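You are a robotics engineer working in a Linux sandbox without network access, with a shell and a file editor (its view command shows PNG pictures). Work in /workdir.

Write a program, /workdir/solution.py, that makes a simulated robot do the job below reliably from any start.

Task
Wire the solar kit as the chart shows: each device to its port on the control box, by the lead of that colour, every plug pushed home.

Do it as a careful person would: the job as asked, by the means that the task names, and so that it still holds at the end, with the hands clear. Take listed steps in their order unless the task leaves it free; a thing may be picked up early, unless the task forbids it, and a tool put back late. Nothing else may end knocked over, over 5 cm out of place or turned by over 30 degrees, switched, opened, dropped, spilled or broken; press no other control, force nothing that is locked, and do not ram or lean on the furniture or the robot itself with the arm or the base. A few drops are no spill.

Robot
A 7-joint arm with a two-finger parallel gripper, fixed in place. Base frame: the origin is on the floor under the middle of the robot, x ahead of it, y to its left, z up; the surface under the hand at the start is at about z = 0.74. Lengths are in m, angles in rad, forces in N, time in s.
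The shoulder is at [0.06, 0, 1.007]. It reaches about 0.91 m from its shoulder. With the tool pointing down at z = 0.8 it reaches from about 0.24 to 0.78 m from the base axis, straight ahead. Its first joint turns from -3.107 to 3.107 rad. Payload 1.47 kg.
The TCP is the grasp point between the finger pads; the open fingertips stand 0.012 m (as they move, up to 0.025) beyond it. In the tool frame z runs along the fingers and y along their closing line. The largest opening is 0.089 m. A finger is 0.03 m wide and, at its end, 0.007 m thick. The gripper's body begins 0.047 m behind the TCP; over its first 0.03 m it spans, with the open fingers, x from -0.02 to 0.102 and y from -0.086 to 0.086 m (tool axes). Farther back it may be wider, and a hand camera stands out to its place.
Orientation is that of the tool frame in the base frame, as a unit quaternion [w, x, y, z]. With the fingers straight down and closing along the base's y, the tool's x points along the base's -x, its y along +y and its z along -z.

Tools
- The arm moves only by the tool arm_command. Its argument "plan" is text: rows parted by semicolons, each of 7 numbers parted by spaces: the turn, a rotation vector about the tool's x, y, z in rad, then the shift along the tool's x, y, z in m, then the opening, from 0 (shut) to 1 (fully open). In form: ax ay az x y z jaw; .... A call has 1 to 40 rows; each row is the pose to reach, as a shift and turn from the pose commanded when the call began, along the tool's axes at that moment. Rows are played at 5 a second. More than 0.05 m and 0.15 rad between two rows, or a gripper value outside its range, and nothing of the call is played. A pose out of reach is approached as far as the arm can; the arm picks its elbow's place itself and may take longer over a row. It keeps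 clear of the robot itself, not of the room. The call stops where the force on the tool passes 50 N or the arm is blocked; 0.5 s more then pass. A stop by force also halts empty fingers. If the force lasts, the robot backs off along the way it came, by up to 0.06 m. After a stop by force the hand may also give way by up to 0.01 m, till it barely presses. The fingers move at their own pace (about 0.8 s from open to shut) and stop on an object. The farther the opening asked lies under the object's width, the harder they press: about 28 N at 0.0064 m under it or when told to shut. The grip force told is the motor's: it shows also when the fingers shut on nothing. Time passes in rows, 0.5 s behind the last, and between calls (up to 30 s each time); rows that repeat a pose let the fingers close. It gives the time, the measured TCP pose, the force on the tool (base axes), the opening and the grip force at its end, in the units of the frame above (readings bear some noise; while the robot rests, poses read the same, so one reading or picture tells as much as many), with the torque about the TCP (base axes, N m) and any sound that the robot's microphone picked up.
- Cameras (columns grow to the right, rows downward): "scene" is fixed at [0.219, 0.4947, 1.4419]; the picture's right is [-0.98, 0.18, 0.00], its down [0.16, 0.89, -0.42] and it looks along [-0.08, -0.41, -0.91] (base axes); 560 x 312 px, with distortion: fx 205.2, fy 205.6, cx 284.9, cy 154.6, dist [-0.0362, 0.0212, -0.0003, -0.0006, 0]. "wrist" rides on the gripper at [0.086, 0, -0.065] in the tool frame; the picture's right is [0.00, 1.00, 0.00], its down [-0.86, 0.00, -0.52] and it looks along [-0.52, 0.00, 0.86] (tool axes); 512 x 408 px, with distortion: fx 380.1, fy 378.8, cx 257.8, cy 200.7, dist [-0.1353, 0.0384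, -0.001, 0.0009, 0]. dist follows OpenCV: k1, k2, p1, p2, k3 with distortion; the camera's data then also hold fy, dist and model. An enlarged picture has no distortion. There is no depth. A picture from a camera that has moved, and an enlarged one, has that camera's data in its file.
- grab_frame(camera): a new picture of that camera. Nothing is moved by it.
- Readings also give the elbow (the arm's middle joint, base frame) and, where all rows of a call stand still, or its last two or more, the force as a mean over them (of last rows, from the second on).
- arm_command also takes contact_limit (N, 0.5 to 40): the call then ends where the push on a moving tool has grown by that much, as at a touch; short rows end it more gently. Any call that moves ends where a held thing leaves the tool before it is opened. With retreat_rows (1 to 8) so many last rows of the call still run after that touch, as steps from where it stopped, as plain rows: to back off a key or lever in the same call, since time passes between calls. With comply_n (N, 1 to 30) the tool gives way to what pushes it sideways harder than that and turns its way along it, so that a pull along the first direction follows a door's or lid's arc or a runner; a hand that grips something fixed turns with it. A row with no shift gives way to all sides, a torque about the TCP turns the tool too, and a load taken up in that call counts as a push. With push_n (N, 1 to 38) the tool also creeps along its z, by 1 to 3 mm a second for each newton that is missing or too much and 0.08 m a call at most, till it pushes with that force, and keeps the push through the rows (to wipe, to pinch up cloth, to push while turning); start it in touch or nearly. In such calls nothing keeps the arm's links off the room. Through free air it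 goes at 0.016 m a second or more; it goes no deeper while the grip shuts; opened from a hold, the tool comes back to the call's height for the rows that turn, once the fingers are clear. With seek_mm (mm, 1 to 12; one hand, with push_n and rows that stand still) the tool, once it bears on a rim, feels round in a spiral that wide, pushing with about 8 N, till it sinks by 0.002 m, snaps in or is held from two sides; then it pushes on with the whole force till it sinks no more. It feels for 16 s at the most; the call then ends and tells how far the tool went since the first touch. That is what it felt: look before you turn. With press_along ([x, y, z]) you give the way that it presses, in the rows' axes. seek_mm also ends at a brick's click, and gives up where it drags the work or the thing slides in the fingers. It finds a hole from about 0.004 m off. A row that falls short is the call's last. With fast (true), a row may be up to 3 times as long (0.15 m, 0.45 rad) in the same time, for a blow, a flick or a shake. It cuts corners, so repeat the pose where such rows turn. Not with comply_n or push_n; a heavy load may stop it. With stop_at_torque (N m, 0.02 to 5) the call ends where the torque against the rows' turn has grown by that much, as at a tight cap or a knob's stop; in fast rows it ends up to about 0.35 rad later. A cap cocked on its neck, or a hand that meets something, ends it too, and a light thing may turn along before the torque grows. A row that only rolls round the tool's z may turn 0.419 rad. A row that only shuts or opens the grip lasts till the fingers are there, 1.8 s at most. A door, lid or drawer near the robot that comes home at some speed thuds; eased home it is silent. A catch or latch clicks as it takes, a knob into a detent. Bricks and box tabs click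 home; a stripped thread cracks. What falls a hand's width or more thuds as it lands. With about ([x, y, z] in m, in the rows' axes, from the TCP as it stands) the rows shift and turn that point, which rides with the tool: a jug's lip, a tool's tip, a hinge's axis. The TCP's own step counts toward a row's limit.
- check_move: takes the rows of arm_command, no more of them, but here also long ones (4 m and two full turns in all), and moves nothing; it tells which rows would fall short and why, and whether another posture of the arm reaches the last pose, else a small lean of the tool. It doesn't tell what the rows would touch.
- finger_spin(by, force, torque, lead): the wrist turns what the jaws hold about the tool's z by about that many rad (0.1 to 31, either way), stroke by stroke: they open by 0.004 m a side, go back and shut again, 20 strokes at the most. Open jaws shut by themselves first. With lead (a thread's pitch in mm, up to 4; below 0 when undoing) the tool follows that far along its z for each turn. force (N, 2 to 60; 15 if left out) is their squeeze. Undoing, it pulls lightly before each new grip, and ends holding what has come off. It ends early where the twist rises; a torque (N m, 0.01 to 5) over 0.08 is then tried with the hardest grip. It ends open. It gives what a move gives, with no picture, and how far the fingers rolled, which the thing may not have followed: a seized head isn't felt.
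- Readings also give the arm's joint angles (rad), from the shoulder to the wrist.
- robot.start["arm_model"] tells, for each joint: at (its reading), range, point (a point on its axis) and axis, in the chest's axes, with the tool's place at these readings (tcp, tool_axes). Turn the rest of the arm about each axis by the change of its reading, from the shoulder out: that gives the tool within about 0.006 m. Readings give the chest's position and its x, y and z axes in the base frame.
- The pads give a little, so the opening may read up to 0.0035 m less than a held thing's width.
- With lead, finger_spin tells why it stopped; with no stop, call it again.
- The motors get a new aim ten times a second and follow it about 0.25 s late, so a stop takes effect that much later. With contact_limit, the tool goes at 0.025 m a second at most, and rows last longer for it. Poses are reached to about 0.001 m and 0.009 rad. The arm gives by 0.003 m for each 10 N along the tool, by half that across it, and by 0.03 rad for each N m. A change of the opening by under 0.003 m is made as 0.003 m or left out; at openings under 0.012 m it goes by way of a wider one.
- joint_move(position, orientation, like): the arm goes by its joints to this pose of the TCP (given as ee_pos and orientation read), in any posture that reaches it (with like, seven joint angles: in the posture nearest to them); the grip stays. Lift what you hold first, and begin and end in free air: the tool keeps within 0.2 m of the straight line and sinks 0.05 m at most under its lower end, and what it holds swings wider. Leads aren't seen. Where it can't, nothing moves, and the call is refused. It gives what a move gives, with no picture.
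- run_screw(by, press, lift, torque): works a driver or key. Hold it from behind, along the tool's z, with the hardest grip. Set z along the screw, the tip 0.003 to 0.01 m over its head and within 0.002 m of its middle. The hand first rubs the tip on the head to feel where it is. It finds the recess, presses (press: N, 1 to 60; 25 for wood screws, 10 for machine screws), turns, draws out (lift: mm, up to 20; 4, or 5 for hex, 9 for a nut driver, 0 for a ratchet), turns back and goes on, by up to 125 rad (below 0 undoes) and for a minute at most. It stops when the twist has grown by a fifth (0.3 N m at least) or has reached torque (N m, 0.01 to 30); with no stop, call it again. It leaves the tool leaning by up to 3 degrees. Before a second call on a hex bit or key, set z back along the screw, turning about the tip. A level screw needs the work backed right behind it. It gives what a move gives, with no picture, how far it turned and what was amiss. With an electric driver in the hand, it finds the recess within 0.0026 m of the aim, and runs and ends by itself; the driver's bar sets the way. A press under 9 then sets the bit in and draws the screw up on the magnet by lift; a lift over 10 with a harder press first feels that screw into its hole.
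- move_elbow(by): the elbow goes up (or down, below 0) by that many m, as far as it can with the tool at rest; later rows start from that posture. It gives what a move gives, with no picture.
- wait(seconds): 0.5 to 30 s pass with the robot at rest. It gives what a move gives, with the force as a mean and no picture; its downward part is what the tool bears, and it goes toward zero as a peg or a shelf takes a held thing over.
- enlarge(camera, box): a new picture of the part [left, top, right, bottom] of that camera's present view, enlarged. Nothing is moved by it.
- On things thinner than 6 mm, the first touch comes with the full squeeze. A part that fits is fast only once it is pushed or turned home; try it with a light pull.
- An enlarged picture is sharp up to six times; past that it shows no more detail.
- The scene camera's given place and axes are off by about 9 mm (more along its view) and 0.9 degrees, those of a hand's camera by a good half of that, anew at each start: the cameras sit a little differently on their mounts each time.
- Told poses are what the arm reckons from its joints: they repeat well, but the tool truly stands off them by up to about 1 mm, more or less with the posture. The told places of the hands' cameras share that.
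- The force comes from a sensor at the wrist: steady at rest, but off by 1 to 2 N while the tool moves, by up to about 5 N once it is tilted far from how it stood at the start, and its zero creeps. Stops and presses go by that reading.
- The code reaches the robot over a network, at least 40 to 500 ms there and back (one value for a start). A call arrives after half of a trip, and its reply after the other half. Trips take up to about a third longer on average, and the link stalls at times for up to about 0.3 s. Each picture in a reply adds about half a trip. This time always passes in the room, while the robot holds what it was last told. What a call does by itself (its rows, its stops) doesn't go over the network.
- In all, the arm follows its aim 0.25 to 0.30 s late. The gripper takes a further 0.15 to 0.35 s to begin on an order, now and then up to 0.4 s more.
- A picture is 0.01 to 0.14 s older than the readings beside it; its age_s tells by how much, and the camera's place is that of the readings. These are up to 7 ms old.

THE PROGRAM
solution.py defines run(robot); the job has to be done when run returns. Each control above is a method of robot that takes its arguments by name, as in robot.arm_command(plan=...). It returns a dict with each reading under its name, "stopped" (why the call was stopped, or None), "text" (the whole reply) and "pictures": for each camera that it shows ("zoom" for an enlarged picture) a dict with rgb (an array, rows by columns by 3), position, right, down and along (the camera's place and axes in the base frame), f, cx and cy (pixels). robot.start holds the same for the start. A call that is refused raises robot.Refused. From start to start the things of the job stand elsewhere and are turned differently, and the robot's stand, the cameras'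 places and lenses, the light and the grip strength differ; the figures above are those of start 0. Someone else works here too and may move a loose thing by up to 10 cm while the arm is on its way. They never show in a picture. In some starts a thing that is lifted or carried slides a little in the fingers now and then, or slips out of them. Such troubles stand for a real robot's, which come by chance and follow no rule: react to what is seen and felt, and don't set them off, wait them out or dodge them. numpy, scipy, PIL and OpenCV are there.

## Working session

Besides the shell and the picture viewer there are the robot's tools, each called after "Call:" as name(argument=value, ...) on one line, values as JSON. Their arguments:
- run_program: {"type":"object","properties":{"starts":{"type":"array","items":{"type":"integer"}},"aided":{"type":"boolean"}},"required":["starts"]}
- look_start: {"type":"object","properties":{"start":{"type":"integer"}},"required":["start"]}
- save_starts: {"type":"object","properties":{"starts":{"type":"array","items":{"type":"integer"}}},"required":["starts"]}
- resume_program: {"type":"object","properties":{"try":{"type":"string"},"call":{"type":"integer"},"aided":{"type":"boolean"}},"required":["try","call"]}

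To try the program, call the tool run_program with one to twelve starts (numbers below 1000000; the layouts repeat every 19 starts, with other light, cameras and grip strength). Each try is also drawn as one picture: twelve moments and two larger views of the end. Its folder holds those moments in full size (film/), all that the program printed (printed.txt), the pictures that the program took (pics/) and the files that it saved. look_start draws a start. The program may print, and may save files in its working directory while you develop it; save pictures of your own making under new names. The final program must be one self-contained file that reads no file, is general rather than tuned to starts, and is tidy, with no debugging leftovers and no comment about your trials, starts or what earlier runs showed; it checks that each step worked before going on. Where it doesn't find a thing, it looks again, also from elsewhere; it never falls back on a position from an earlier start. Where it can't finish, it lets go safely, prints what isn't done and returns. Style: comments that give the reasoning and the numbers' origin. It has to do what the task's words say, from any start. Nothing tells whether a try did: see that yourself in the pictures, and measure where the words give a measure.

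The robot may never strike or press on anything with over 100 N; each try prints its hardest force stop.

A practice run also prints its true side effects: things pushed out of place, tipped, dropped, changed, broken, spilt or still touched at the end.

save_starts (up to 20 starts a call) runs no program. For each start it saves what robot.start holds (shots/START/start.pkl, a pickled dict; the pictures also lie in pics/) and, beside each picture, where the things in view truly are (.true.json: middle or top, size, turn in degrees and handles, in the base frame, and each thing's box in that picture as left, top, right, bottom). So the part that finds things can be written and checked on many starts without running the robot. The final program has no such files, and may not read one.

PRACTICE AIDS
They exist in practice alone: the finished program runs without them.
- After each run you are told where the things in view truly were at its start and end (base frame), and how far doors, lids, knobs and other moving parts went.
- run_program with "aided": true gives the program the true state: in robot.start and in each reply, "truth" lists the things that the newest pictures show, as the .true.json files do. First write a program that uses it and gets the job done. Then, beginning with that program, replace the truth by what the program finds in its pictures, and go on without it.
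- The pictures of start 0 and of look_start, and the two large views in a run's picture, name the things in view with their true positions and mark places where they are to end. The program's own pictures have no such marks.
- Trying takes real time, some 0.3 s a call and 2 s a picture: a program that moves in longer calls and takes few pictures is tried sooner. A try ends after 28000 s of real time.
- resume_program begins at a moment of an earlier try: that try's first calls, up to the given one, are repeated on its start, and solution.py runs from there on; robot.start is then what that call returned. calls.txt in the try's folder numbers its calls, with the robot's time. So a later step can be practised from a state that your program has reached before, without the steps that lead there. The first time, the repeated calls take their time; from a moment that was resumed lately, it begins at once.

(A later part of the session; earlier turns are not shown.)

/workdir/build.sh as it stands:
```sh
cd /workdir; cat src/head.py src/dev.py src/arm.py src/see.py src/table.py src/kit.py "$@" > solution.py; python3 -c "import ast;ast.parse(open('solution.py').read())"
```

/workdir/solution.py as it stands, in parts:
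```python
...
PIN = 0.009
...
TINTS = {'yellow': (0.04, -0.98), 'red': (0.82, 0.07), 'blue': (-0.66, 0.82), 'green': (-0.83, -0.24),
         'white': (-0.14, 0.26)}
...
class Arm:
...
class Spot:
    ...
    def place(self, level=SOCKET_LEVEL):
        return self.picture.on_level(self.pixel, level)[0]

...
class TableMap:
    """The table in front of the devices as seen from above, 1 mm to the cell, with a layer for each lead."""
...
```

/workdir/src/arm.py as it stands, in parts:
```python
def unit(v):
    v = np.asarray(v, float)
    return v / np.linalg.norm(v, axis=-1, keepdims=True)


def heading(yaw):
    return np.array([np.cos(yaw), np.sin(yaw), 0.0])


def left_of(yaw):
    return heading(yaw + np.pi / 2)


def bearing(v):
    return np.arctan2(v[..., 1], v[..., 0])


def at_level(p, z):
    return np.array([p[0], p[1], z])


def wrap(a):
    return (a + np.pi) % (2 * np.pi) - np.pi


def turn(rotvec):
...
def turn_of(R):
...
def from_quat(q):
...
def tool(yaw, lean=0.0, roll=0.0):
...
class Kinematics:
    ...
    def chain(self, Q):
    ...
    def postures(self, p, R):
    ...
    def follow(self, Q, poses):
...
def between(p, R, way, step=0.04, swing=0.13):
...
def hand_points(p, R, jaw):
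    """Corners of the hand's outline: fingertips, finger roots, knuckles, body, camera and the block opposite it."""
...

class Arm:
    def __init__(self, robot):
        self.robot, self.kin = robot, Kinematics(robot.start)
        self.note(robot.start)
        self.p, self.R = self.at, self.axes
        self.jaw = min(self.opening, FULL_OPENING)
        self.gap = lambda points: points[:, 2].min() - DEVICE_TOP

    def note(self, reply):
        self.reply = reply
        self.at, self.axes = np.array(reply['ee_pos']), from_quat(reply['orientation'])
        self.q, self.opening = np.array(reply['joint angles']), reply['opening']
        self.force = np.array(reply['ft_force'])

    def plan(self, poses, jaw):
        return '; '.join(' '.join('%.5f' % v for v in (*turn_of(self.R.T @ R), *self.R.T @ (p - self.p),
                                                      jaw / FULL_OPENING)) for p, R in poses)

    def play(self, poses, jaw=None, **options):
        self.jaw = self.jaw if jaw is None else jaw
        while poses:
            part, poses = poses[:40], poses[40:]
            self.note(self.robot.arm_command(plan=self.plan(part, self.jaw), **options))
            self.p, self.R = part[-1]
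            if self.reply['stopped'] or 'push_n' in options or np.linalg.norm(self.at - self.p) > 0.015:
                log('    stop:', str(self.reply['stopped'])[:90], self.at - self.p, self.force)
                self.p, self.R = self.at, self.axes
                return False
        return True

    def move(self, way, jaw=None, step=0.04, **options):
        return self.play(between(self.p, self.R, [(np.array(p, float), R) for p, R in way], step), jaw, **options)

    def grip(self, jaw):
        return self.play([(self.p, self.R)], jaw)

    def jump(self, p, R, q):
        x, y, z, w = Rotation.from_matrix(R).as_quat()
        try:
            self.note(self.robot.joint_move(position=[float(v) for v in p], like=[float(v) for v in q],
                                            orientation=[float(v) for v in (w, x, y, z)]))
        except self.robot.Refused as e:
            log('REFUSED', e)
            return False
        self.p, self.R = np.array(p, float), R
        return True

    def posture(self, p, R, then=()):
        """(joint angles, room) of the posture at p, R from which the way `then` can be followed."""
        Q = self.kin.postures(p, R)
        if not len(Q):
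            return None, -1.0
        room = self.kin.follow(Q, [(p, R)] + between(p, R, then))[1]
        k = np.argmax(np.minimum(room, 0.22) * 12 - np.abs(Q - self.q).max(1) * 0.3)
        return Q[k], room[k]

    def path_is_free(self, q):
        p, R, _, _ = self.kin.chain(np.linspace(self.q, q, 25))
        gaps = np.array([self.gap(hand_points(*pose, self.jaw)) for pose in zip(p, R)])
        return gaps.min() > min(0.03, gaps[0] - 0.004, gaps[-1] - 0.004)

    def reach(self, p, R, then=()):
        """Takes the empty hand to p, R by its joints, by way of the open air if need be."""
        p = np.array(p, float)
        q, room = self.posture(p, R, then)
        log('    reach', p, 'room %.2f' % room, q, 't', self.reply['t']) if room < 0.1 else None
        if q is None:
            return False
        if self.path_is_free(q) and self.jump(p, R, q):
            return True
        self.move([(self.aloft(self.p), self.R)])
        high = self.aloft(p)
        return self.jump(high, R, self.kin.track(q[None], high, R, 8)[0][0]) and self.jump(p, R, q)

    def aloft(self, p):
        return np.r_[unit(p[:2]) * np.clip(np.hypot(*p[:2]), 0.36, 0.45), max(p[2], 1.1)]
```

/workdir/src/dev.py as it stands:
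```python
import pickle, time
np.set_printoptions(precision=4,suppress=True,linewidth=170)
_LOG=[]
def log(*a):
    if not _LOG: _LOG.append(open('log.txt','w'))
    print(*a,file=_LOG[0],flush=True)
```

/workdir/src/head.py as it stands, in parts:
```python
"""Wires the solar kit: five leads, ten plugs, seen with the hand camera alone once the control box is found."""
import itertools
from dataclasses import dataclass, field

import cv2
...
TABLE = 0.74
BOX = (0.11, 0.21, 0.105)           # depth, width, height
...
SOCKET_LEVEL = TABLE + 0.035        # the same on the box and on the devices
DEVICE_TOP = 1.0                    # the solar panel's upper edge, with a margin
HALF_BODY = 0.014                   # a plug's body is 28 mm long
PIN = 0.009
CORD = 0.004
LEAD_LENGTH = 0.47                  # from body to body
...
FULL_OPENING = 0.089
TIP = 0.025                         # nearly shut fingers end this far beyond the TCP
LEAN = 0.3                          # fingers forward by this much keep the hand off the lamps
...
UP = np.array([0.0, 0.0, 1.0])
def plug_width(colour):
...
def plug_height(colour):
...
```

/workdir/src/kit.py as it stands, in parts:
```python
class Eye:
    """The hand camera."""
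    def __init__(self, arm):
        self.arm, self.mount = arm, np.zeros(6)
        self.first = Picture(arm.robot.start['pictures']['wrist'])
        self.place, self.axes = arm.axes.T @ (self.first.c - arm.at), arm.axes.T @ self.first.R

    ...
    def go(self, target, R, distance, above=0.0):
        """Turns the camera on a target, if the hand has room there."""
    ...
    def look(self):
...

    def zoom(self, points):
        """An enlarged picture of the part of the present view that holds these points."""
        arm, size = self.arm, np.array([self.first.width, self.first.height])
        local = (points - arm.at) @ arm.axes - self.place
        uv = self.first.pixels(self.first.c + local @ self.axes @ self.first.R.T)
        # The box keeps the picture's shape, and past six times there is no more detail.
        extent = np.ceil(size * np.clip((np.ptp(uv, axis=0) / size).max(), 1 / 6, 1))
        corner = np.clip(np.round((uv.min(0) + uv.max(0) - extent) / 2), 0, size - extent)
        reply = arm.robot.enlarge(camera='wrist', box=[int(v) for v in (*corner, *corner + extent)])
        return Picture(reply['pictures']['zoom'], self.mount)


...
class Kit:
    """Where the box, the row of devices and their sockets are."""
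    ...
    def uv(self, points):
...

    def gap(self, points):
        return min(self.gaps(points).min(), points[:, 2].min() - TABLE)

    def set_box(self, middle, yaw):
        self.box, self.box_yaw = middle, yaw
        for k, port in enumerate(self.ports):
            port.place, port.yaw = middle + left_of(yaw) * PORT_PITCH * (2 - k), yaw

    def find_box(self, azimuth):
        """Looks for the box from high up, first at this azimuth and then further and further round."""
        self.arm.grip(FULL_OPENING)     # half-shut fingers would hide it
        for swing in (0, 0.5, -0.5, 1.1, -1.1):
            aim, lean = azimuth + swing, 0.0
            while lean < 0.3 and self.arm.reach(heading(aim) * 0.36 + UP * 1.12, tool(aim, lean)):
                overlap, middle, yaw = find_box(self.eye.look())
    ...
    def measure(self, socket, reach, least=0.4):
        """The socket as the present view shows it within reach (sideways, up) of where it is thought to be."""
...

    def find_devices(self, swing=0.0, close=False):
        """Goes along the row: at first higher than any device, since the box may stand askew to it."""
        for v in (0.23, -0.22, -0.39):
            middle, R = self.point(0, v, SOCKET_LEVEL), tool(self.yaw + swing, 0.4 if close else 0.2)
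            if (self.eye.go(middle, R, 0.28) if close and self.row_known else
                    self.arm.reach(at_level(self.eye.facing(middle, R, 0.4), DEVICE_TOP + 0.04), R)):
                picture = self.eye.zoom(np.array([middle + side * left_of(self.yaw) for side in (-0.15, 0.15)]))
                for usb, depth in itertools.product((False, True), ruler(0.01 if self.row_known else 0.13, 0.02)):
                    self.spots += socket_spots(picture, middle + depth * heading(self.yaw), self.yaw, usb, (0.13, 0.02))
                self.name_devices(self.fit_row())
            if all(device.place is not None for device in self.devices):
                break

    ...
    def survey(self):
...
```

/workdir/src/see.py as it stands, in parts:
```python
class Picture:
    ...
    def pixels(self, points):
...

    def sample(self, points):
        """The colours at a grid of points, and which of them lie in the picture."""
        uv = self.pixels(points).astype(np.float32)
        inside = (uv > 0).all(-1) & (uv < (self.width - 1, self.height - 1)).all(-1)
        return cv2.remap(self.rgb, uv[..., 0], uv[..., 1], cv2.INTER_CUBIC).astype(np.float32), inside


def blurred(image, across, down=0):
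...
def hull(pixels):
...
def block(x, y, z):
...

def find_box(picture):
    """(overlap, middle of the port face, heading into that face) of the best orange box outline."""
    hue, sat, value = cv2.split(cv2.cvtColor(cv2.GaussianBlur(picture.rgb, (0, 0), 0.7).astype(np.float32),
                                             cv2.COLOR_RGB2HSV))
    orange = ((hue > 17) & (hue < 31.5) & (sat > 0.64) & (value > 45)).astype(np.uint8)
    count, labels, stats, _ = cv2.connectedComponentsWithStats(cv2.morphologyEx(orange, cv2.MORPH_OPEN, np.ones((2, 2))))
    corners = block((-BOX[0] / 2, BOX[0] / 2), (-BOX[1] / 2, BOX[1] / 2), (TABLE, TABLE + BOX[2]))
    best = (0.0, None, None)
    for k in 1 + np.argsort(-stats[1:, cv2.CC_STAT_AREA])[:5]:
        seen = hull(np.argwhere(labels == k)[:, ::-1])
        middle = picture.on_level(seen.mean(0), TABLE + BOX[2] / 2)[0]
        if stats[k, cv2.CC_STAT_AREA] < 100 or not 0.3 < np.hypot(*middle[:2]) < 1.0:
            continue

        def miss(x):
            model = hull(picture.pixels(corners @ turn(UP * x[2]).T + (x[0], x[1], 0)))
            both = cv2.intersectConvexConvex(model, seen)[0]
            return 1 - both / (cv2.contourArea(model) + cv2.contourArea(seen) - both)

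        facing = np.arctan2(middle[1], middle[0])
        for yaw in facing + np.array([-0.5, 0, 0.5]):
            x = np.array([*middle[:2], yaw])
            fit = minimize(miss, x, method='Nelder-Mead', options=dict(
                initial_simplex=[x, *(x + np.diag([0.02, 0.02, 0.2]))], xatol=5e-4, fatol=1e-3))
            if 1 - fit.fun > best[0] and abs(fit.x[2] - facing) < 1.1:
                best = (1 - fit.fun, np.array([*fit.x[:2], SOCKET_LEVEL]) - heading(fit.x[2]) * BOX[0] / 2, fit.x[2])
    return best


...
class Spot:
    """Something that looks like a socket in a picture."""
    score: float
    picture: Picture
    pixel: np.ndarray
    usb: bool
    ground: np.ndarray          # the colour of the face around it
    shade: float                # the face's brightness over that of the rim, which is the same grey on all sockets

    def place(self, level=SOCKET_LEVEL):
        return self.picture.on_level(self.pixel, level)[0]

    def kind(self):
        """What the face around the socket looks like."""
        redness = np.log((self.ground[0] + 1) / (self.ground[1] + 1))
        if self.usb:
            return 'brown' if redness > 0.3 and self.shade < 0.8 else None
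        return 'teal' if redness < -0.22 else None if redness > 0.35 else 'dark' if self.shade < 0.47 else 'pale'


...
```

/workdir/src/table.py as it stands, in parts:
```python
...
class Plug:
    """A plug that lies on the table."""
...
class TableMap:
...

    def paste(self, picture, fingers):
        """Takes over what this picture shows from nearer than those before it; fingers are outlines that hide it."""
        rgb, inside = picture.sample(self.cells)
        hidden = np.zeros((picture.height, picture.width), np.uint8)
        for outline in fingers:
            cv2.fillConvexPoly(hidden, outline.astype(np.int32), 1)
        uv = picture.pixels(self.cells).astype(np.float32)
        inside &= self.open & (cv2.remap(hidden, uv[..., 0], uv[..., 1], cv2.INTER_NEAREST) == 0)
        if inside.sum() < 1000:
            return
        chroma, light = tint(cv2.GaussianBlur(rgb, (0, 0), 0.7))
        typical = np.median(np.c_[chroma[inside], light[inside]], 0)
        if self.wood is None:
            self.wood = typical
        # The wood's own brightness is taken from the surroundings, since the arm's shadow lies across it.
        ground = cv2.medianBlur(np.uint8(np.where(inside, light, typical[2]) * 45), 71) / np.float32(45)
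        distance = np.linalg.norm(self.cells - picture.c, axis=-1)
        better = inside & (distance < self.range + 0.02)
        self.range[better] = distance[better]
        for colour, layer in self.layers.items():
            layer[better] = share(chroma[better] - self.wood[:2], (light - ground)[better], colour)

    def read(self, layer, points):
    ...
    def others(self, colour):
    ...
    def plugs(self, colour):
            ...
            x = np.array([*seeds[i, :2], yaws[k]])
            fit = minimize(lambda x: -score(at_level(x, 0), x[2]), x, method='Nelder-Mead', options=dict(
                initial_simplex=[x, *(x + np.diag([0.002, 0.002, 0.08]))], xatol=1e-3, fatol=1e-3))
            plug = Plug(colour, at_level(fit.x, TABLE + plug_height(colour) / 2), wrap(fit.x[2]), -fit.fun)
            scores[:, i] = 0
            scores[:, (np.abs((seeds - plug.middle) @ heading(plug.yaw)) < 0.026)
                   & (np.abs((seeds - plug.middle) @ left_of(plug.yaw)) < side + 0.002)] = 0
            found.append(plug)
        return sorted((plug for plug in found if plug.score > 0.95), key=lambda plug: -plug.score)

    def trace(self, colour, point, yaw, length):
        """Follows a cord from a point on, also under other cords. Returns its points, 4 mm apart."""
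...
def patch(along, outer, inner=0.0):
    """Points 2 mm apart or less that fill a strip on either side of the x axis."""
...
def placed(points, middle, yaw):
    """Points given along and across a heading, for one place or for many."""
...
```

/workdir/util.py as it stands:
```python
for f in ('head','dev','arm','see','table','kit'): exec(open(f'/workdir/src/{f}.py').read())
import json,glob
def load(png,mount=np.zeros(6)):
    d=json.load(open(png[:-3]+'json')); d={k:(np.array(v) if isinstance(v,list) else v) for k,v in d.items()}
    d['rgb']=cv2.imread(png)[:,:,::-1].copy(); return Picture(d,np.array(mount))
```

```bash
cd /workdir && python3 - <<'E'
s=open('src/arm.py').read()
a=s.index('class Arm:')
s=s[:a]+'''class Arm:
    """Moves in the base frame. p and R are the tool's place and axes as last measured."""

    def __init__(self, robot):
        self.robot, self.kin = robot, Kinematics(robot.start)
        self.note(robot.start)
        self.jaw = min(self.opening, FULL_OPENING)
        self.gap = lambda points: points[:, 2].min() - DEVICE_TOP

    def note(self, reply):
        self.reply = reply
        self.p, self.R = np.array(reply['ee_pos']), from_quat(reply['orientation'])
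        self.q, self.opening = np.array(reply['joint angles']), reply['opening']

    def play(self, poses, jaw=None, **options):
        """Plays poses as rows. True if the last one was reached with no stop."""
        self.jaw = self.jaw if jaw is None else jaw
        while poses:
            part, poses = poses[:40], poses[40:]
            rows = [(*turn_of(self.R.T @ R), *self.R.T @ (p - self.p), self.jaw / FULL_OPENING) for p, R in part]
            self.note(self.robot.arm_command(plan='; '.join(' '.join('%.5f' % v for v in row) for row in rows), **options))
            if self.reply['stopped'] or np.linalg.norm(self.p - part[-1][0]) > 0.015:
                log('      stop:', str(self.reply['stopped'])[:70], self.p - part[-1][0], np.round(self.reply['ft_force'], 1))
                return False
        return True

    def move(self, way, jaw=None, step=0.035, **options):
        return self.play(between(self.p, self.R, way, step), jaw, **options)

    def shift(self, by, **options):
        return self.move([(self.p + by, self.R)], **options)

    def grip(self, jaw):
        if abs(jaw - self.jaw) > 0.001:
            self.play([(self.p, self.R)], jaw)

    def jump(self, p, R, q):
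        x, y, z, w = Rotation.from_matrix(R).as_quat()
        try:
            self.note(self.robot.joint_move(position=[float(v) for v in p], like=[float(v) for v in q],
                                            orientation=[float(v) for v in (w, x, y, z)]))
        except self.robot.Refused:
            log('      REFUSED', p, q, self.q)
            return False
        return np.linalg.norm(self.p - p) < 0.01

    def posture(self, p, R, then=()):
        """(joint angles, room) of the posture at p, R from which the way `then` can be followed."""
        Q = self.kin.postures(p, R)
        if not len(Q):
            return None, -1.0
        room = self.kin.follow(Q, [(p, R)] + between(p, R, then))[1]
        k = np.argmax(np.minimum(room, 0.22) * 12 - np.abs(Q - self.q).max(1) * 0.3 - 10 * (room < LEAST_ROOM))
        return Q[k], room[k]

    def can_follow(self, way):
        return self.posture(*way[0], way[1:])[1] >= LEAST_ROOM

    def clearance(self, way, jaw):
        """The hand's least distance from all that stands on the table, along a way."""
        return min(self.gap(hand_points(p, R, jaw)) for p, R in [way[0]] + between(*way[0], way[1:], 0.015))

    def path_is_free(self, q):
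        p, R, _, _ = self.kin.chain(np.linspace(self.q, q, 25))
        points = [hand_points(*pose, self.jaw) for pose in zip(p, R)]
        gaps = np.array([min(self.gap(hand), hand[:, 2].min() - TABLE - 0.02) for hand in points])
        return gaps.min() > min(0.03, gaps[0] - 0.004, gaps[-1] - 0.004)

    def reach(self, p, R, then=()):
        """Takes the empty hand to p, R by its joints, by way of the open air if need be."""
        q, room = self.posture(p, R, then)
        log('      reach', p, 'room %.2f' % room, q) if room < 0.05 else None
        if q is None:
            return False
        if self.path_is_free(q) and self.jump(p, R, q):
            return True
        self.move([(aloft(self.p), self.R)])
        return self.jump(aloft(p), R, self.kin.track(q[None], aloft(p), R, 8)[0][0]) and self.jump(p, R, q)


def aloft(p):
    return np.r_[unit(p[:2]) * np.clip(np.hypot(*p[:2]), 0.36, 0.45), max(p[2], 1.1)]
'''
open('src/arm.py','w').write(s)
s=open('src/head.py').read()
s=s.replace("MAST =","LEAST_ROOM = 0.04                   # rad that a planned way has to leave to every joint's limit\nMAST =")
s=s.replace("HALF_BODY = 0.014 ","TABLE_FRONT, TABLE_RIGHT, TABLE_LEFT = -0.33, -0.47, 0.42     # the table's edges from the middle of the row\nHALF_BODY = 0.014 ")
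s=s.replace("import itertools\n","import itertools\nfrom functools import partial\n")
open('src/head.py','w').write(s)
s=open('src/kit.py').read()
s=s.replace("arm.axes.T @ (self.first.c - arm.at), arm.axes.T @ self.first.R","arm.R.T @ (self.first.c - arm.p), arm.R.T @ self.first.R").replace("(points - arm.at) @ arm.axes","(points - arm.p) @ arm.R")
s=s.replace("""    def gap(self, points):
        return min(self.gaps(points).min(), points[:, 2].min() - TABLE)
""","""    def gap(self, points):
        return self.gaps(points).min()

    def is_open(self, points):
        \"\"\"Which points lie on the table in front of the kit.\"\"\"
        u, v = self.uv(points)
        return (self.gaps(points) > 0) & (u > TABLE_FRONT - 0.01) & (v > TABLE_RIGHT - 0.01) & (v < TABLE_LEFT + 0.01)

    def box_stayed(self, picture, hidden):
        \"\"\"Whether the box's top is orange all over, as far as this picture shows it.\"\"\"
        top = placed(patch((0.006, BOX[0] - 0.006), BOX[1] / 2 - 0.006), at_level(self.box, TABLE + BOX[2]), self.box_yaw)
        rgb, inside = picture.sample(top[None], hidden)
        return inside.mean() < 0.3 or is_orange(rgb)[inside].mean() > 0.9
""")
s=s.replace("""    def zoom(self, points):""","""    def fingers(self, picture):
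        \"\"\"The part of a picture that the fingers hide.\"\"\"
        arm, hidden = self.arm, np.zeros((picture.height, picture.width), np.uint8)
        for side in (-1, 1):
            finger = block((-0.017, 0.017), side * (arm.jaw / 2 + np.array([-0.003, 0.02])), (-0.02, TIP))
            cv2.fillConvexPoly(hidden, hull(picture.pixels(finger @ arm.R.T + arm.p)).astype(np.int32), 1)
        return hidden

    def zoom(self, points):""")
open('src/kit.py','w').write(s)
s=open('src/see.py').read()
s=s.replace('''    def sample(self, points):
        """The colours at a grid of points, and which of them lie in the picture."""''','''    def sample(self, points, hidden=None):
        """The colours at a grid of points, and which of them show in the picture."""''')
s=s.replace("""self.height - 1)).all(-1)
""","""self.height - 1)).all(-1)
        if hidden is not None:
            inside &= cv2.remap(hidden, uv[..., 0], uv[..., 1], cv2.INTER_NEAREST) == 0
""")
a=s.index("    hue, sat, value = cv2.split"); b=s.index("    count, labels")
s=s[:a]+"    orange = is_orange(blurred(picture.rgb, 0.7)).astype(np.uint8)\n"+s[b:]
s=s.replace("def find_box(picture):","""def is_orange(rgb):
    hue, saturation, value = cv2.split(cv2.cvtColor(rgb.astype(np.float32), cv2.COLOR_RGB2HSV))
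    return (hue > 17) & (hue < 31.5) & (saturation > 0.64) & (value > 45)


def find_box(picture):""")
open('src/see.py','w').write(s)
s=open('src/table.py').read()
a=s.index("    def paste("); b=s.index("        if inside.sum() < 1000")
s=s[:a]+'''    def paste(self, picture, hidden):
        """Takes over what this picture shows from nearer than those before it."""
        rgb, inside = picture.sample(self.cells, hidden)
        inside &= self.open
'''+s[b:]
s=s.replace("    score: float\n","    score: float\n    cord: np.ndarray = None     # points along its cord, from the strain relief on\n")
s=s.replace("""        return sorted((plug for plug in found if plug.score > 0.95), key=lambda plug: -plug.score)
""","""        found = sorted((plug for plug in found if plug.score > 0.95), key=lambda plug: -plug.score)
        for plug in found:
            plug.cord = self.trace(colour, plug.middle - heading(plug.yaw) * 0.024, plug.yaw + np.pi, 0.3)
        return found

    def clutter(self, colour, cord, plug=None):
        \"\"\"Two layers of all that lies about besides this cord and plug: anything, and what is thicker than a cord.\"\"\"
        own = self.layers[colour].copy()
        outline = [(cord, 9)] + ([(placed(patch((-0.02, 0.024), 0), plug.middle, plug.yaw),
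                                   round(plug_width(colour) / self.STEP) + 5)] if plug else [])
        for points, width in outline:
            cells = np.round((points - self.corner) @ self.axes.T / self.STEP).astype(np.int32)
            cv2.polylines(own, [cells[:, ::-1].copy()], False, 0, width)
        anything = np.maximum(own, self.others(colour))
        thick = cv2.morphologyEx(np.uint8(anything > 0.5), cv2.MORPH_OPEN, np.ones((7, 7)))
        return np.float32(blurred(anything, 1) > 0.4), np.float32(cv2.dilate(thick, np.ones((3, 3))))
""")
open('src/table.py','w').write(s)
E
cat > src/plan.py <<'E'


@dataclass
class Hold:
    """A way to take hold of a lead that lies on the table."""
    p: np.ndarray               # the TCP with the fingertips on the table
    R: np.ndarray
    jaw: float                  # the opening on the way down
    width: float                # what the fingers should then find between them
    tips: float = 0.0           # how far above the table the fingertips stay

    def raised(self, by):
        return self.p + UP * by, self.R


def standing(point, R, jaw):
    """The TCP's place above a point at which the lowest corner of the fingertips touches the table."""
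    return at_level(point, TABLE - hand_points(np.zeros(3), R, jaw)[:, 2].min())


def firm_hold(colour, middle, yaw):
    """The hold for plugging in: as deep as the table allows, and far enough back for the tips to clear the socket's face."""
    R, jaw = tool(yaw, LEAN), plug_width(colour) + 0.008
    return Hold(standing(middle - heading(yaw) * GRIP_BACK, R, jaw), R, jaw, plug_width(colour))


def home_pose(socket):
    """The tool's pose when a plug in the firm hold is home."""
    hold = firm_hold(socket.colour, socket.place - heading(socket.yaw) * HALF_BODY, socket.yaw)
    return hold.raised(SOCKET_LEVEL - TABLE - plug_height(socket.colour) / 2)


def finger_zone(along, width, jaw):
    return patch(along, jaw / 2 + 0.008, width / 2 + 0.002)


class Planner:
    """Works out from a map of the table how a plug can be got at."""

    def __init__(self, kit, table):
        self.kit, self.arm, self.table = kit, kit.arm, table

    def share(self, layer, zone, middle, yaw):
        return self.table.read(layer, placed(zone, middle, yaw)).mean(-1)

    def fits(self, hold):
        return self.kit.gap(hand_points(hold.p, hold.R, hold.jaw)) > 0.004

    def anchor(self, colour):
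        """Where the lead's other end is fixed, if it is."""
        return next((socket.place for socket in self.kit.sockets if socket.colour == colour and socket.filled), None)

    def lies_free(self, plug):
        """The leaning fingertips touch the table with their rear half; in front they clear a cord, but not a plug."""
        anything, thick = self.table.clutter(plug.colour, plug.cord[:8], plug)
        hold = firm_hold(plug.colour, plug.middle, plug.yaw)
        return (self.share(anything, finger_zone((-0.02, -0.004), hold.width, hold.jaw), plug.middle, plug.yaw) < 0.02
                and self.share(thick, finger_zone((-0.022, 0.011), hold.width, hold.jaw), plug.middle, plug.yaw) < 0.02)

    def route(self, colour, hold, p, R, height):
        """A way from a hold up, across and to p, R that the hand clears and the joints allow, or None."""
        top, anchor = at_level(hold.p, height), self.anchor(colour)
        if anchor is not None and np.linalg.norm(anchor - hold.p) > LEAD_LENGTH - 0.09:
            # A stretched lead has no slack for the lift, so the hand gives way towards its other end.
            top = top + unit(at_level(anchor - hold.p, 0)) * 0.04
        end = at_level(p, max(height, p[2]))
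        for out in (0.0, 0.04, 0.09, 0.15):
            back = heading(self.kit.yaw) * out
            way = [(hold.p, hold.R), (top - back / 2, hold.R), *([((top + end) / 2 - back, hold.R @ turn(
                turn_of(hold.R.T @ R) / 2))] if out else []), (end, R), (p, R)]
            if self.arm.clearance(way, hold.width) > 0.003:
                return way
        return None

    def way_to(self, plug, socket):
        """The way on which the plug, taken in the firm hold, goes straight to this socket, or None."""
        hold, (home, R) = firm_hold(plug.colour, plug.middle, plug.yaw), home_pose(socket)
        way = self.fits(hold) and self.route(plug.colour, hold, home - heading(socket.yaw) * 0.06 + UP * 0.04, R, CARRY)
        return way if way and self.arm.can_follow([hold.raised(0.08)] + way + [(home, R)]) else None

    def body_holds(self, plug):
        """Upright fingers that stop just above the cords take a plug by its upper half."""
        thick, width = self.table.clutter(plug.colour, plug.cord[:8], plug)[1], plug_width(plug.colour)
        for along, flip in itertools.product((0, -0.008, 0.008), (0, np.pi)):
            point, R, jaw = plug.middle + heading(plug.yaw) * along, tool(plug.yaw + flip), width + 0.008
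            hold = Hold(standing(point, R, jaw), R, jaw, width, CORD + 0.0003)
            if self.fits(hold) and self.share(thick, finger_zone((-0.016, 0.016), width, jaw), point, plug.yaw) < 0.02:
                yield hold

    def cord_holds(self, colour, cord, indices, plug=None):
        """Holds on the cord at those of its points where it lies alone."""
        for k in indices:
            stretch = cord[max(k - 6, 0):k + 7]
            yaw, anything = bearing(stretch[0] - stretch[-1]), self.table.clutter(colour, stretch, plug)[0]
            point = stretch[2:-2].mean(0)
            if self.share(anything, finger_zone((-0.016, 0.016), 0, 0.016), point, yaw) < 0.02:
                for flip in (0, np.pi):
                    hold = Hold(standing(point, tool(yaw + flip), 0.016), tool(yaw + flip), 0.016, CORD)
                    if self.fits(hold):
                        yield hold

    def landings(self, colour, start, clutter):
        """Places and headings in the open middle of the table, the nearest and emptiest first."""
        kit, anchor = self.kit, self.anchor(colour)
        places = np.array([kit.point(u, v) for u in np.arange(-0.24, -0.08, 0.02) for v in np.arange(-0.36, 0.33, 0.02)])
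        places = places[(np.hypot(*places[:, :2].T) > 0.3) & (kit.gaps(places + UP * 0.03) > 0.05)]
        if anchor is not None:
            places = places[np.linalg.norm(places - anchor, axis=1) < LEAD_LENGTH - 0.12]
        yaws = np.repeat(kit.yaw + np.arange(-1.5, 1.6, 0.5), len(places))
        places = np.tile(places, (7, 1))
        cost = (np.linalg.norm(places - start, axis=1)
                + 4 * self.share(clutter, patch((-0.03, 0.024), 0.024)[::2], places, yaws))
        return places, yaws, cost

    def move_plug(self, plug, holds, sockets):
        """(hold, way) that lays the plug where the firm hold can take it and bring it to one of the sockets."""
        places, yaws, cost = self.landings(plug.colour, plug.middle, self.table.clutter(plug.colour, plug.cord[:15], plug)[0])
        # It is turned no more than need be, since the cord springs back, and it has to leave the place it is in.
        cost += 0.05 * np.abs(wrap(yaws - plug.yaw)) + (np.linalg.norm(places - plug.middle, axis=1) < 0.02)
        for hold in itertools.islice(holds, 4):
            order, tries = np.argsort(cost), 0
            while len(order) and tries < 6:
                k, order = order[0], order[1:]
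                laid = Plug(plug.colour, at_level(places[k], plug.middle[2]), yaws[k], 0)
                swing = turn(UP * (yaws[k] - plug.yaw))
                end = Hold(laid.middle + swing @ (hold.p - plug.middle), swing @ hold.R, hold.jaw + 0.015, hold.width)
                if not self.fits(end) or self.kit.gap(hand_points(*firm_hold(plug.colour, laid.middle, laid.yaw).raised(0), 0.05)) < 0.004:
                    continue
                way = self.route(plug.colour, hold, end.p, end.R, hold.p[2] + 0.05)
                if way and self.arm.can_follow([hold.raised(0.08)] + way) and any(self.way_to(laid, s) for s in sockets):
                    return hold, way
                # What the joints refuse at one place they mostly refuse near it with that heading too.
                order, tries = order[(yaws[order] != yaws[k]) | (np.linalg.norm(places[order] - places[k], axis=1) > 0.12)], tries + 1
        return None

    def drag_cord(self, colour, cord, holds):
        """(hold, way) that draws the cord's far end, wherever it is, after the hand into the open."""
        for hold in itertools.islice(holds, 6):
            along = unit(at_level(hold.p - cord[0], 0))
            places, _, cost = self.landings(colour, hold.p + along * 0.12, self.table.others(colour))
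            cost += np.linalg.norm(places - hold.p, axis=1) < 0.07
            for k in np.argsort(cost[:len(cost) // 7])[:30:5]:
                end = Hold(at_level(places[k], hold.p[2]), hold.R, hold.jaw + 0.015, hold.width)
                way = self.fits(end) and self.route(colour, hold, end.p, end.R, hold.p[2] + 0.07)
                if way and self.arm.can_follow([hold.raised(0.08)] + way):
                    return hold, way
        return None

    def rake(self, plug):
        """(hold, pull): shut fingers, slanted away from the kit, go down behind the cord and draw it out."""
        kit, best = self.kit, (np.inf, None)
        anything, thick = self.table.clutter(plug.colour, plug.cord[:25], plug)
        distance = kit.gaps(plug.middle + UP * 0.05)
        for k, side in itertools.product(range(4, min(len(plug.cord) - 3, 14), 3), (-1, 1)):
            yaw = bearing(plug.cord[k - 3] - plug.cord[k + 3])
            inward = left_of(yaw) * np.sign(left_of(yaw) @ heading(kit.yaw))
            R = tool(bearing(inward) - side * np.pi / 2, 0, side * 0.6)
            edge = at_level(plug.cord[k] + inward * 0.007, TABLE)
            hold = Hold(edge - R @ (0, -side * 0.007, TIP), R, 0.0, 0.0)
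            pull = -inward * np.clip(0.085 - distance + 0.002 * k, 0.03, 0.07)
            track = patch((-0.008, np.linalg.norm(pull) + 0.012), 0.017)
            cost = (0.002 * k + self.share(anything, track, edge, bearing(pull))
                    + 3 * self.share(thick, track, edge, bearing(pull)))
            way = [(hold.p + UP * 0.08 + pull / 2, R), hold.raised(0.03), hold.raised(0), (hold.p + pull, R)]
            if (cost < best[0] and inward @ heading(kit.yaw) > 0.5 and self.arm.clearance(way, 0) > 0.002
                    and self.arm.can_follow(way)):
                best = cost, (hold, pull)
        return best[1]
E
python3 - <<'E'
s=open('/workdir/src/head.py').read()
s=s.replace("LEAST_ROOM =","GRIP_BACK = 0.012                   # the TCP stands this far behind the middle of a plug's body\nCARRY = TABLE + 0.125               # the TCP's height on the way to a socket\nLEAST_ROOM =")
open('/workdir/src/head.py','w').write(s)
E
```

```text
(no output)
```

```bash
cd /workdir && cat > src/job.py <<'E'


class Job:
    def __init__(self, robot):
        self.arm = Arm(robot)
        self.eye = Eye(self.arm)
        self.kit = Kit(self.eye)
        self.table = None
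        self.tried = []         # (what, colour, where), so that what doesn't help isn't done over and over

    def open_sockets(self, colour):
        return [socket for socket in self.kit.sockets if socket.colour == colour and not socket.filled]

    def map_table(self):
        """Maps the table from three places. Returns whether the box still stands where it stood."""
        kit, arm, stayed = self.kit, self.arm, True
        self.table = TableMap(kit.origin, kit.yaw, kit.is_open)
        for v in sorted((0.22, -0.03, -0.28), reverse=bool(kit.uv(arm.p)[1] > 0)):
            target = kit.point(-0.18, v)
            # The last joint ends where the tool faces straight out; the hand stays on its present side of that.
            askew = wrap(kit.yaw - bearing(target))
            yaw = bearing(target) + (min(askew, 0.2) if arm.q[6] < 0 else max(askew, -0.2))
            if self.eye.go(target, tool(yaw, -0.25), 0.44, 0.12) or self.eye.go(target, tool(yaw), 0.4, 0.3):
                arm.grip(FULL_OPENING)
                picture = self.eye.look()
                hidden = self.eye.fingers(picture)
                self.table.paste(picture, hidden)
                stayed &= kit.box_stayed(picture, hidden)
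        return stayed

    def fit_plug(self, colour, pose, spread):
        middle, axes = pose(np.zeros(len(spread)))
        picture = self.eye.zoom(middle + block((-0.034, 0.028), (-0.02, 0.02), (-0.012, 0.012)) @ axes.T)
        x, mismatch = fit_plug(picture, colour, self.table.wood, pose, np.array(spread))
        log('    fit', x, 'mismatch %.2f' % mismatch, 'call', _CALLS[0])
        return x, mismatch

    def lower(self, hold):
        """Puts the fingertips down. Returns how far above the table they were stopped."""
        self.arm.move([hold.raised(0.03), hold.raised(hold.tips + 0.016)], jaw=hold.jaw)
        self.arm.move([hold.raised(hold.tips or -0.003)], step=0.003, contact_limit=3)
        height = self.arm.p[2] - hold.p[2]
        log('    lowered %.4f' % height, np.round(self.arm.reply['ft_force'], 1))
        if self.arm.reply['stopped']:
            self.arm.shift(UP * 0.0008)
        return height

    def holds(self, width):
        return abs(self.arm.opening - width) < 0.002

    def let_go(self, jaw):
        self.arm.grip(jaw)
        self.arm.shift(UP * 0.07)

    def take(self, hold):
        if self.lower(hold) < hold.tips + 0.0025 + 0.002 * (hold.tips > 0):
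            self.arm.grip(0)
            log('    opening %.4f' % self.arm.opening)
            if self.holds(hold.width):
                return True
        self.let_go(hold.jaw)
        return False

    def carry(self, way):
        """Gently, so that a cord that is caught stops the hand before it is hurt or pulls a plug out."""
        return self.arm.move(way, contact_limit=8)

    def lay_down(self, hold, p, R):
        """Lays what the hand holds on the table at p; if the cord holds it back, where it gets to."""
        self.carry([(at_level(p, max(self.arm.p[2], p[2] + 0.03)), R), (p + UP * (hold.tips + 0.012), R)])
        self.arm.move([(at_level(self.arm.p, p[2] + hold.tips + 0.001), self.arm.R)], step=0.004, contact_limit=3)
        self.let_go(hold.jaw + 0.004)

    def lay_elsewhere(self, hold, way):
        self.arm.grip(hold.jaw)
        if self.arm.reach(*hold.raised(0.08), way) and self.take(hold):
            arrived = self.carry(way[1:-1])
            if not self.holds(hold.width):
                self.let_go(hold.jaw)
            else:
                self.lay_down(hold, *(way[-1] if arrived else way[0]))

    def rake(self, hold, pull):
        arm = self.arm
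        arm.grip(0)
        if arm.reach(hold.p + UP * 0.08 + pull / 2, hold.R, [hold.raised(0), (hold.p + pull, hold.R)]):
            if self.lower(hold) < 0.006:
                arm.shift(pull, step=0.01, contact_limit=10)
                arm.shift(UP * 0.004 - unit(pull) * 0.006)
            arm.shift(UP * 0.08 + pull / 3)

    def plug_in(self, plug, socket, way):
        arm, colour = self.arm, plug.colour
        hold = firm_hold(colour, plug.middle, plug.yaw)
        arm.grip(hold.jaw)
        if not arm.reach(*hold.raised(0.08), way + [home_pose(socket)]):
            return
        # A last close look, since the lead may have been moved meanwhile.
        x, mismatch = self.fit_plug(colour, lambda x: (plug.middle + (x[0], x[1], 0), turn(UP * (plug.yaw + x[2]))),
                                    (0.006, 0.006, 0.2))
        hold = firm_hold(colour, plug.middle + (x[0], x[1], 0), plug.yaw + x[2])
        if mismatch > 0.45 or self.kit.gap(hand_points(hold.p, hold.R, hold.jaw)) < 0.001 or not self.take(hold):
            return
        if self.carry(way[1:]):
            for _ in range(3):
                if not (self.holds(hold.width) and self.sight_socket(socket, hold.p)):
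                    break
                slip = self.slip(socket)
                if slip is None:
                    break
                if self.insert(socket, slip):
                    return self.finish(socket)
        if self.holds(hold.width):
            self.carry([(at_level(arm.p - heading(socket.yaw) * 0.03, CARRY), arm.R)])
            self.lay_down(hold, hold.p, hold.R)
        else:
            self.let_go(hold.jaw)

    def sight_socket(self, socket, came_from):
        """Looks past the fingers at the socket, first from the side that the cord trails to."""
        (home, R), left = home_pose(socket), left_of(socket.yaw)
        first = 1 if (came_from - home) @ left > 0 else -1
        for side in (first, -first):
            p = home - heading(socket.yaw) * 0.045 + left * side * 0.04 + UP * 0.035
            if self.arm.clearance([(self.arm.p, self.arm.R), (p, R)], self.arm.opening) > 0.002 and self.carry([(p, R)]):
                spot = self.kit.measure(socket, (0.014, 0.01))
                if spot:
                    self.kit.correct(socket, spot.place())
                    return True
        self.kit.doubt(socket)
        return False

    def slip(self, socket):
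        """How far the plug's pin sits from where the firm hold should have it, in tool axes; None if too far."""
        arm, (home, R) = self.arm, home_pose(socket)
        axes = R.T @ turn(UP * socket.yaw)
        middle = R.T @ (socket.place - heading(socket.yaw) * HALF_BODY - home)

        def pose(x):
            return arm.p + arm.R @ (middle + axes @ x[:3]), arm.R @ axes @ turn((0, x[3], 0))

        x, mismatch = self.fit_plug(socket.colour, pose, (0.002, 0.001, 0.002, 0.06))
        return np.zeros(3)

    def insert(self, socket, slip):
        """Brings the pin to the socket from above, between the plugs beside it, feels for the hole and pushes."""
        arm, (home, R), inward = self.arm, home_pose(socket), heading(socket.yaw)
        home = home - R @ slip
        before = home - inward * (PIN + 0.008)
        if not arm.move([(before + UP * 0.03, R), (before, R)], contact_limit=6):
            return False
        arm.move([(home - inward * (PIN + 0.003), R)])
        arm.play([(arm.p, arm.R)] * 3, push_n=20, seek_mm=4, press_along=[float(v) for v in R.T @ inward])
        self.snapped = 'snap' in arm.reply['text']
        log('    insert', self.snapped, (arm.p - home) @ turn(UP * socket.yaw), np.round(arm.reply['ft_force'], 1), str(arm.reply['stopped'])[:150])
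        if self.snapped or (arm.p - home) @ inward > -PIN / 2:
            return True
        arm.move([(before, R), (before + UP * 0.03, R)])
        return False

    def stands_out(self, socket):
        """How far the plug in this socket is from home, as the present view shows it; None if there is none."""
        inward, axes = heading(socket.yaw), turn(UP * socket.yaw)
        x, mismatch = self.fit_plug(socket.colour, lambda x: (socket.place - inward * HALF_BODY + axes @ (-x[0], x[1], 0), axes),
                                    (0.005, 0.002))
        return x[0] if mismatch < 0.6 else None

    def finish(self, socket):
        arm = self.arm
        arm.grip(plug_width(socket.colour) + 0.01)
        arm.move([(arm.p + UP * 0.02 - heading(socket.yaw) * 0.006, arm.R), (arm.p + UP * 0.06 - heading(socket.yaw) * 0.025, arm.R)])
        out = self.stands_out(socket)
        socket.filled = self.snapped or out is not None

    def fresh(self, what, colour, place, most):
        return sum(w == what and c == colour and np.linalg.norm(p - place) < 0.015 for w, c, p in self.tried) < most

    def options(self, plan, plug, partner):
        """What can be done with this plug, the most direct first: (what, how often at one place, planning, action)."""
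        sockets = [socket for socket in self.open_sockets(plug.colour) if socket.place is not None]
        # The left plug of a pair goes to the left socket, so that the lead gets no twist.
        on_left = partner is not None and (plug.middle - partner.middle) @ left_of(plug.yaw) > 0
        sockets.sort(key=lambda socket: self.kit.uv(socket.place)[1], reverse=bool(on_left))
        near, far = range(6, min(len(plug.cord) - 4, 13), 2), range(14, len(plug.cord) - 4, 3)

        def direct():
            ways = ((socket, plan.way_to(plug, socket)) for socket in sockets if plan.lies_free(plug))
            return next(((plug, socket, way) for socket, way in ways if way), None)

        yield 'plug in', 3, direct, self.plug_in
        yield 'move by body', 1, lambda: plan.move_plug(plug, plan.body_holds(plug), sockets), self.lay_elsewhere
        yield 'move by cord', 1, lambda: plan.move_plug(plug, plan.cord_holds(plug.colour, plug.cord, near, plug), sockets), self.lay_elsewhere
        yield 'rake', 2, lambda: not plan.fits(firm_hold(plug.colour, plug.middle, plug.yaw)) and plan.rake(plug), self.rake
        yield 'drag', 2, lambda: plan.drag_cord(plug.colour, plug.cord, plan.cord_holds(plug.colour, plug.cord, far, plug)), self.lay_elsewhere

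    def step(self):
        """Does one thing towards the job. False if there was nothing that could be done."""
        plan, ranked = Planner(self.kit, self.table), []
        for colour in TINTS:
            wanted = len(self.open_sockets(colour))
            plugs = self.table.plugs(colour)[:wanted] if wanted else []
            log('  ', colour, wanted, [(*np.round(self.kit.uv(p.middle), 3).tolist(), round(float(wrap(p.yaw - self.kit.yaw)), 1), round(float(p.score), 2)) for p in plugs]) if wanted else None
            for plug in plugs:
                # A lead that is begun is finished. Then come those near the kit, which later loops would cover,
                # unless another lead lies on them.
                rank = (-self.kit.uv(plug.middle)[0] - 0.5 * (wanted == 1) + 0.15 * (not plan.lies_free(plug))
                        + 0.08 * (not plan.fits(firm_hold(colour, plug.middle, plug.yaw))))
                ranked.append((rank, plug, next((other for other in plugs if other is not plug), None)))
        dump_map(self, ranked)
        for _, plug, partner in sorted(ranked, key=lambda entry: entry[0]):
            for what, most, planning, action in self.options(plan, plug, partner):
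                found = self.fresh(what, plug.colour, plug.middle, most) and planning()
                if found:
                    log('>>', what, plug.colour, np.array(self.kit.uv(plug.middle)), found[1].name if what == 'plug in' else '', 't', self.arm.reply['t'], 'call', _CALLS[0], 'real %.0f' % (time.time() - _T0))
                    self.tried.append((what, plug.colour, plug.middle))
                    action(*found)
                    return True
        return False

    def work(self):
        kit = self.kit
        if not kit.survey():
            return
        for _ in range(30):
            if all(socket.filled for socket in kit.sockets):
                break
            if not self.map_table():
                log('BOX MOVED')
                kit.find_box(bearing(kit.box))
            elif not self.step():
                break
        for socket in kit.sockets:
            if socket.filled and self.eye.go(socket.place, tool(socket.yaw, 0.2), 0.2):
                log('check', socket.name, self.stands_out(socket))


def run(robot):
    robot = counted(robot)
    job = Job(robot)
    job.work()
    job.arm.move([(aloft(job.arm.p), job.arm.R)])
    log('END', [socket.name for socket in job.kit.sockets if not socket.filled], 'real %.0f' % (time.time() - _T0))
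E
cat >> src/dev.py <<'E'
_T0=time.time(); _CALLS=[0]
class counted:
    def __init__(s,r): s._r=r
    def __getattr__(s,k):
        v=getattr(s._r,k)
        if k in('start','Refused'): return v
        def f(**a):
            _CALLS[0]+=1; return v(**a)
        return f
def dump_map(job,ranked):
    M=job.table; COL={'yellow':(255,220,0),'red':(255,40,40),'blue':(60,100,255),'green':(0,220,60),'white':(255,255,255)}
    im=np.clip(sum(M.layers[k][...,None]*np.array(COL[k]) for k in COL)*0.8+40*~np.isfinite(M.range)[...,None],0,255).astype(np.uint8)
    px=lambda P:tuple(int(x) for x in ((P-M.corner)@M.axes.T/M.STEP)[::-1])
    for _,p,_ in ranked: cv2.arrowedLine(im,px(p.middle),px(p.middle+heading(p.yaw)*0.035),(255,0,255),2)
    cv2.imwrite('map_%03d.png'%_CALLS[0],im[::-1,::-1,::-1])
E
python3 - <<'E'
s=open('/workdir/src/kit.py').read()
s=s.replace("    def find_devices(self","""    def correct(self, socket, place):
        if socket in self.ports:
            self.set_box(self.box + place - socket.place, self.box_yaw)
        else:
            socket.place = place

    def doubt(self, socket):
        log('DOUBT', socket.name)

    def find_devices(self""")
open('/workdir/src/kit.py','w').write(s)
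E
sh build.sh src/plan.py src/job.py; sed -i "s/'table','kit')/'table','kit','plan','job')/" util.py; python3 -m pyflakes solution.py 2>&1 | head
```

```text
python3.13: No module named pyflakes
```

Call:
run_program(starts=[0,14], aided=true)

```text
start 0: the program ran to its end; ended at 1362 s after 674 calls; force stops 0; side effects: none; picture: runs/018_start0/film.png
truly, at the start (base frame, m): yellow lead middle [0.465, 0.361, 0.742]; yellow plug middle [0.433, 0.226, 0.747], turned 176.0 degrees; yellow plug middle [0.477, 0.222, 0.747], turned 176.0 degrees; red lead middle [0.416, -0.225, 0.743]; red plug middle [0.327, -0.114, 0.747], turned 29.0 degrees; red plug middle [0.368, -0.096, 0.747], turned 32.0 degrees; blue lead middle [0.269, 0.205, 0.742]; blue plug middle [0.293, 0.068, 0.746], turned -161.0 degrees; blue plug middle [0.335, 0.083, 0.746], turned -161.0 degrees; green lead middle [0.491, 0.258, 0.743]; green plug middle [0.411, 0.145, 0.746], turned -168.0 degrees; green plug middle [0.455, 0.155, 0.746], turned -168.0 degrees; white lead middle [0.373, -0.1, 0.743]; white plug middle [0.385, 0.038, 0.745], turned -14.0 degrees; white plug middle [0.429, 0.027, 0.745], turned -14.0 degrees; control box middle [0.613, 0.119, 0.793], turned -99.0 degrees
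truly, at the end (base frame, m): yellow lead middle [0.425, 0.315, 0.772]; yellow plug middle [0.556, 0.201, 0.776], turned 82.0 degrees; yellow plug middle [0.537, 0.42, 0.775], turned -90.0 degrees; red lead middle [0.327, -0.174, 0.745]; red plug middle [0.361, -0.019, 0.75], turned -166.0 degrees; red plug middle [0.321, -0.107, 0.747], turned 107.0 degrees; blue lead middle [0.41, 0.052, 0.752]; blue plug middle [0.537, -0.04, 0.774], turned -90.0 degrees; blue plug middle [0.544, 0.126, 0.774], turned -99.0 degrees; green lead middle [0.426, -0.037, 0.752]; green plug middle [0.537, -0.15, 0.773], turned -90.0 degrees; green plug middle [0.544, 0.087, 0.776], turned -95.0 degrees; white lead middle [0.445, -0.11, 0.758]; white plug middle [0.539, 0.048, 0.776], turned -92.0 degrees; white plug middle [0.54, -0.279, 0.776], turned -93.0 degrees

start 14: the program ran to its end; ended at 1560 s after 645 calls; force stops 0; side effects: none; picture: runs/018_start14/film.png
truly, at the start (base frame, m): yellow lead middle [0.285, 0.465, 0.742]; yellow plug middle [0.345, 0.341, 0.746], turned -143.0 degrees; yellow plug middle [0.382, 0.363, 0.746], turned -144.0 degrees; red lead middle [0.491, 0.091, 0.742]; red plug middle [0.381, 0.176, 0.746], turned 43.0 degrees; red plug middle [0.414, 0.207, 0.746], turned 43.0 degrees; blue lead middle [0.187, 0.371, 0.742]; blue plug middle [0.289, 0.276, 0.746], turned -124.0 degrees; blue plug middle [0.314, 0.313, 0.746], turned -124.0 degrees; green lead middle [0.178, 0.534, 0.743]; green plug middle [0.261, 0.417, 0.746], turned -136.0 degrees; green plug middle [0.291, 0.457, 0.746], turned -137.0 degrees; white lead middle [0.49, 0.179, 0.742]; white plug middle [0.404, 0.293, 0.745], turned 10.0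 degrees; white plug middle [0.449, 0.3, 0.745], turned 10.0 degrees; control box middle [0.419, 0.527, 0.793], turned -47.0 degrees
truly, at the end (base frame, m): yellow lead middle [0.224, 0.549, 0.756]; red lead middle [0.43, 0.077, 0.747]; red plug middle [0.441, 0.219, 0.747], turned 10.0 degrees; red plug middle [0.31, 0.12, 0.747], turned 107.0 degrees; blue lead middle [0.327, 0.326, 0.754]; blue plug middle [0.481, 0.354, 0.776], turned -45.0 degrees; blue plug middle [0.365, 0.475, 0.774], turned -47.0 degrees; green lead middle [0.338, 0.261, 0.749]; green plug middle [0.486, 0.142, 0.747], turned -117.0 degrees; green plug middle [0.392, 0.447, 0.774], turned -44.0 degrees; white lead middle [0.464, 0.228, 0.754]; white plug middle [0.421, 0.423, 0.776], turned -44.0 degrees; white plug middle [0.648, 0.184, 0.776], turned -51.0 degrees
```

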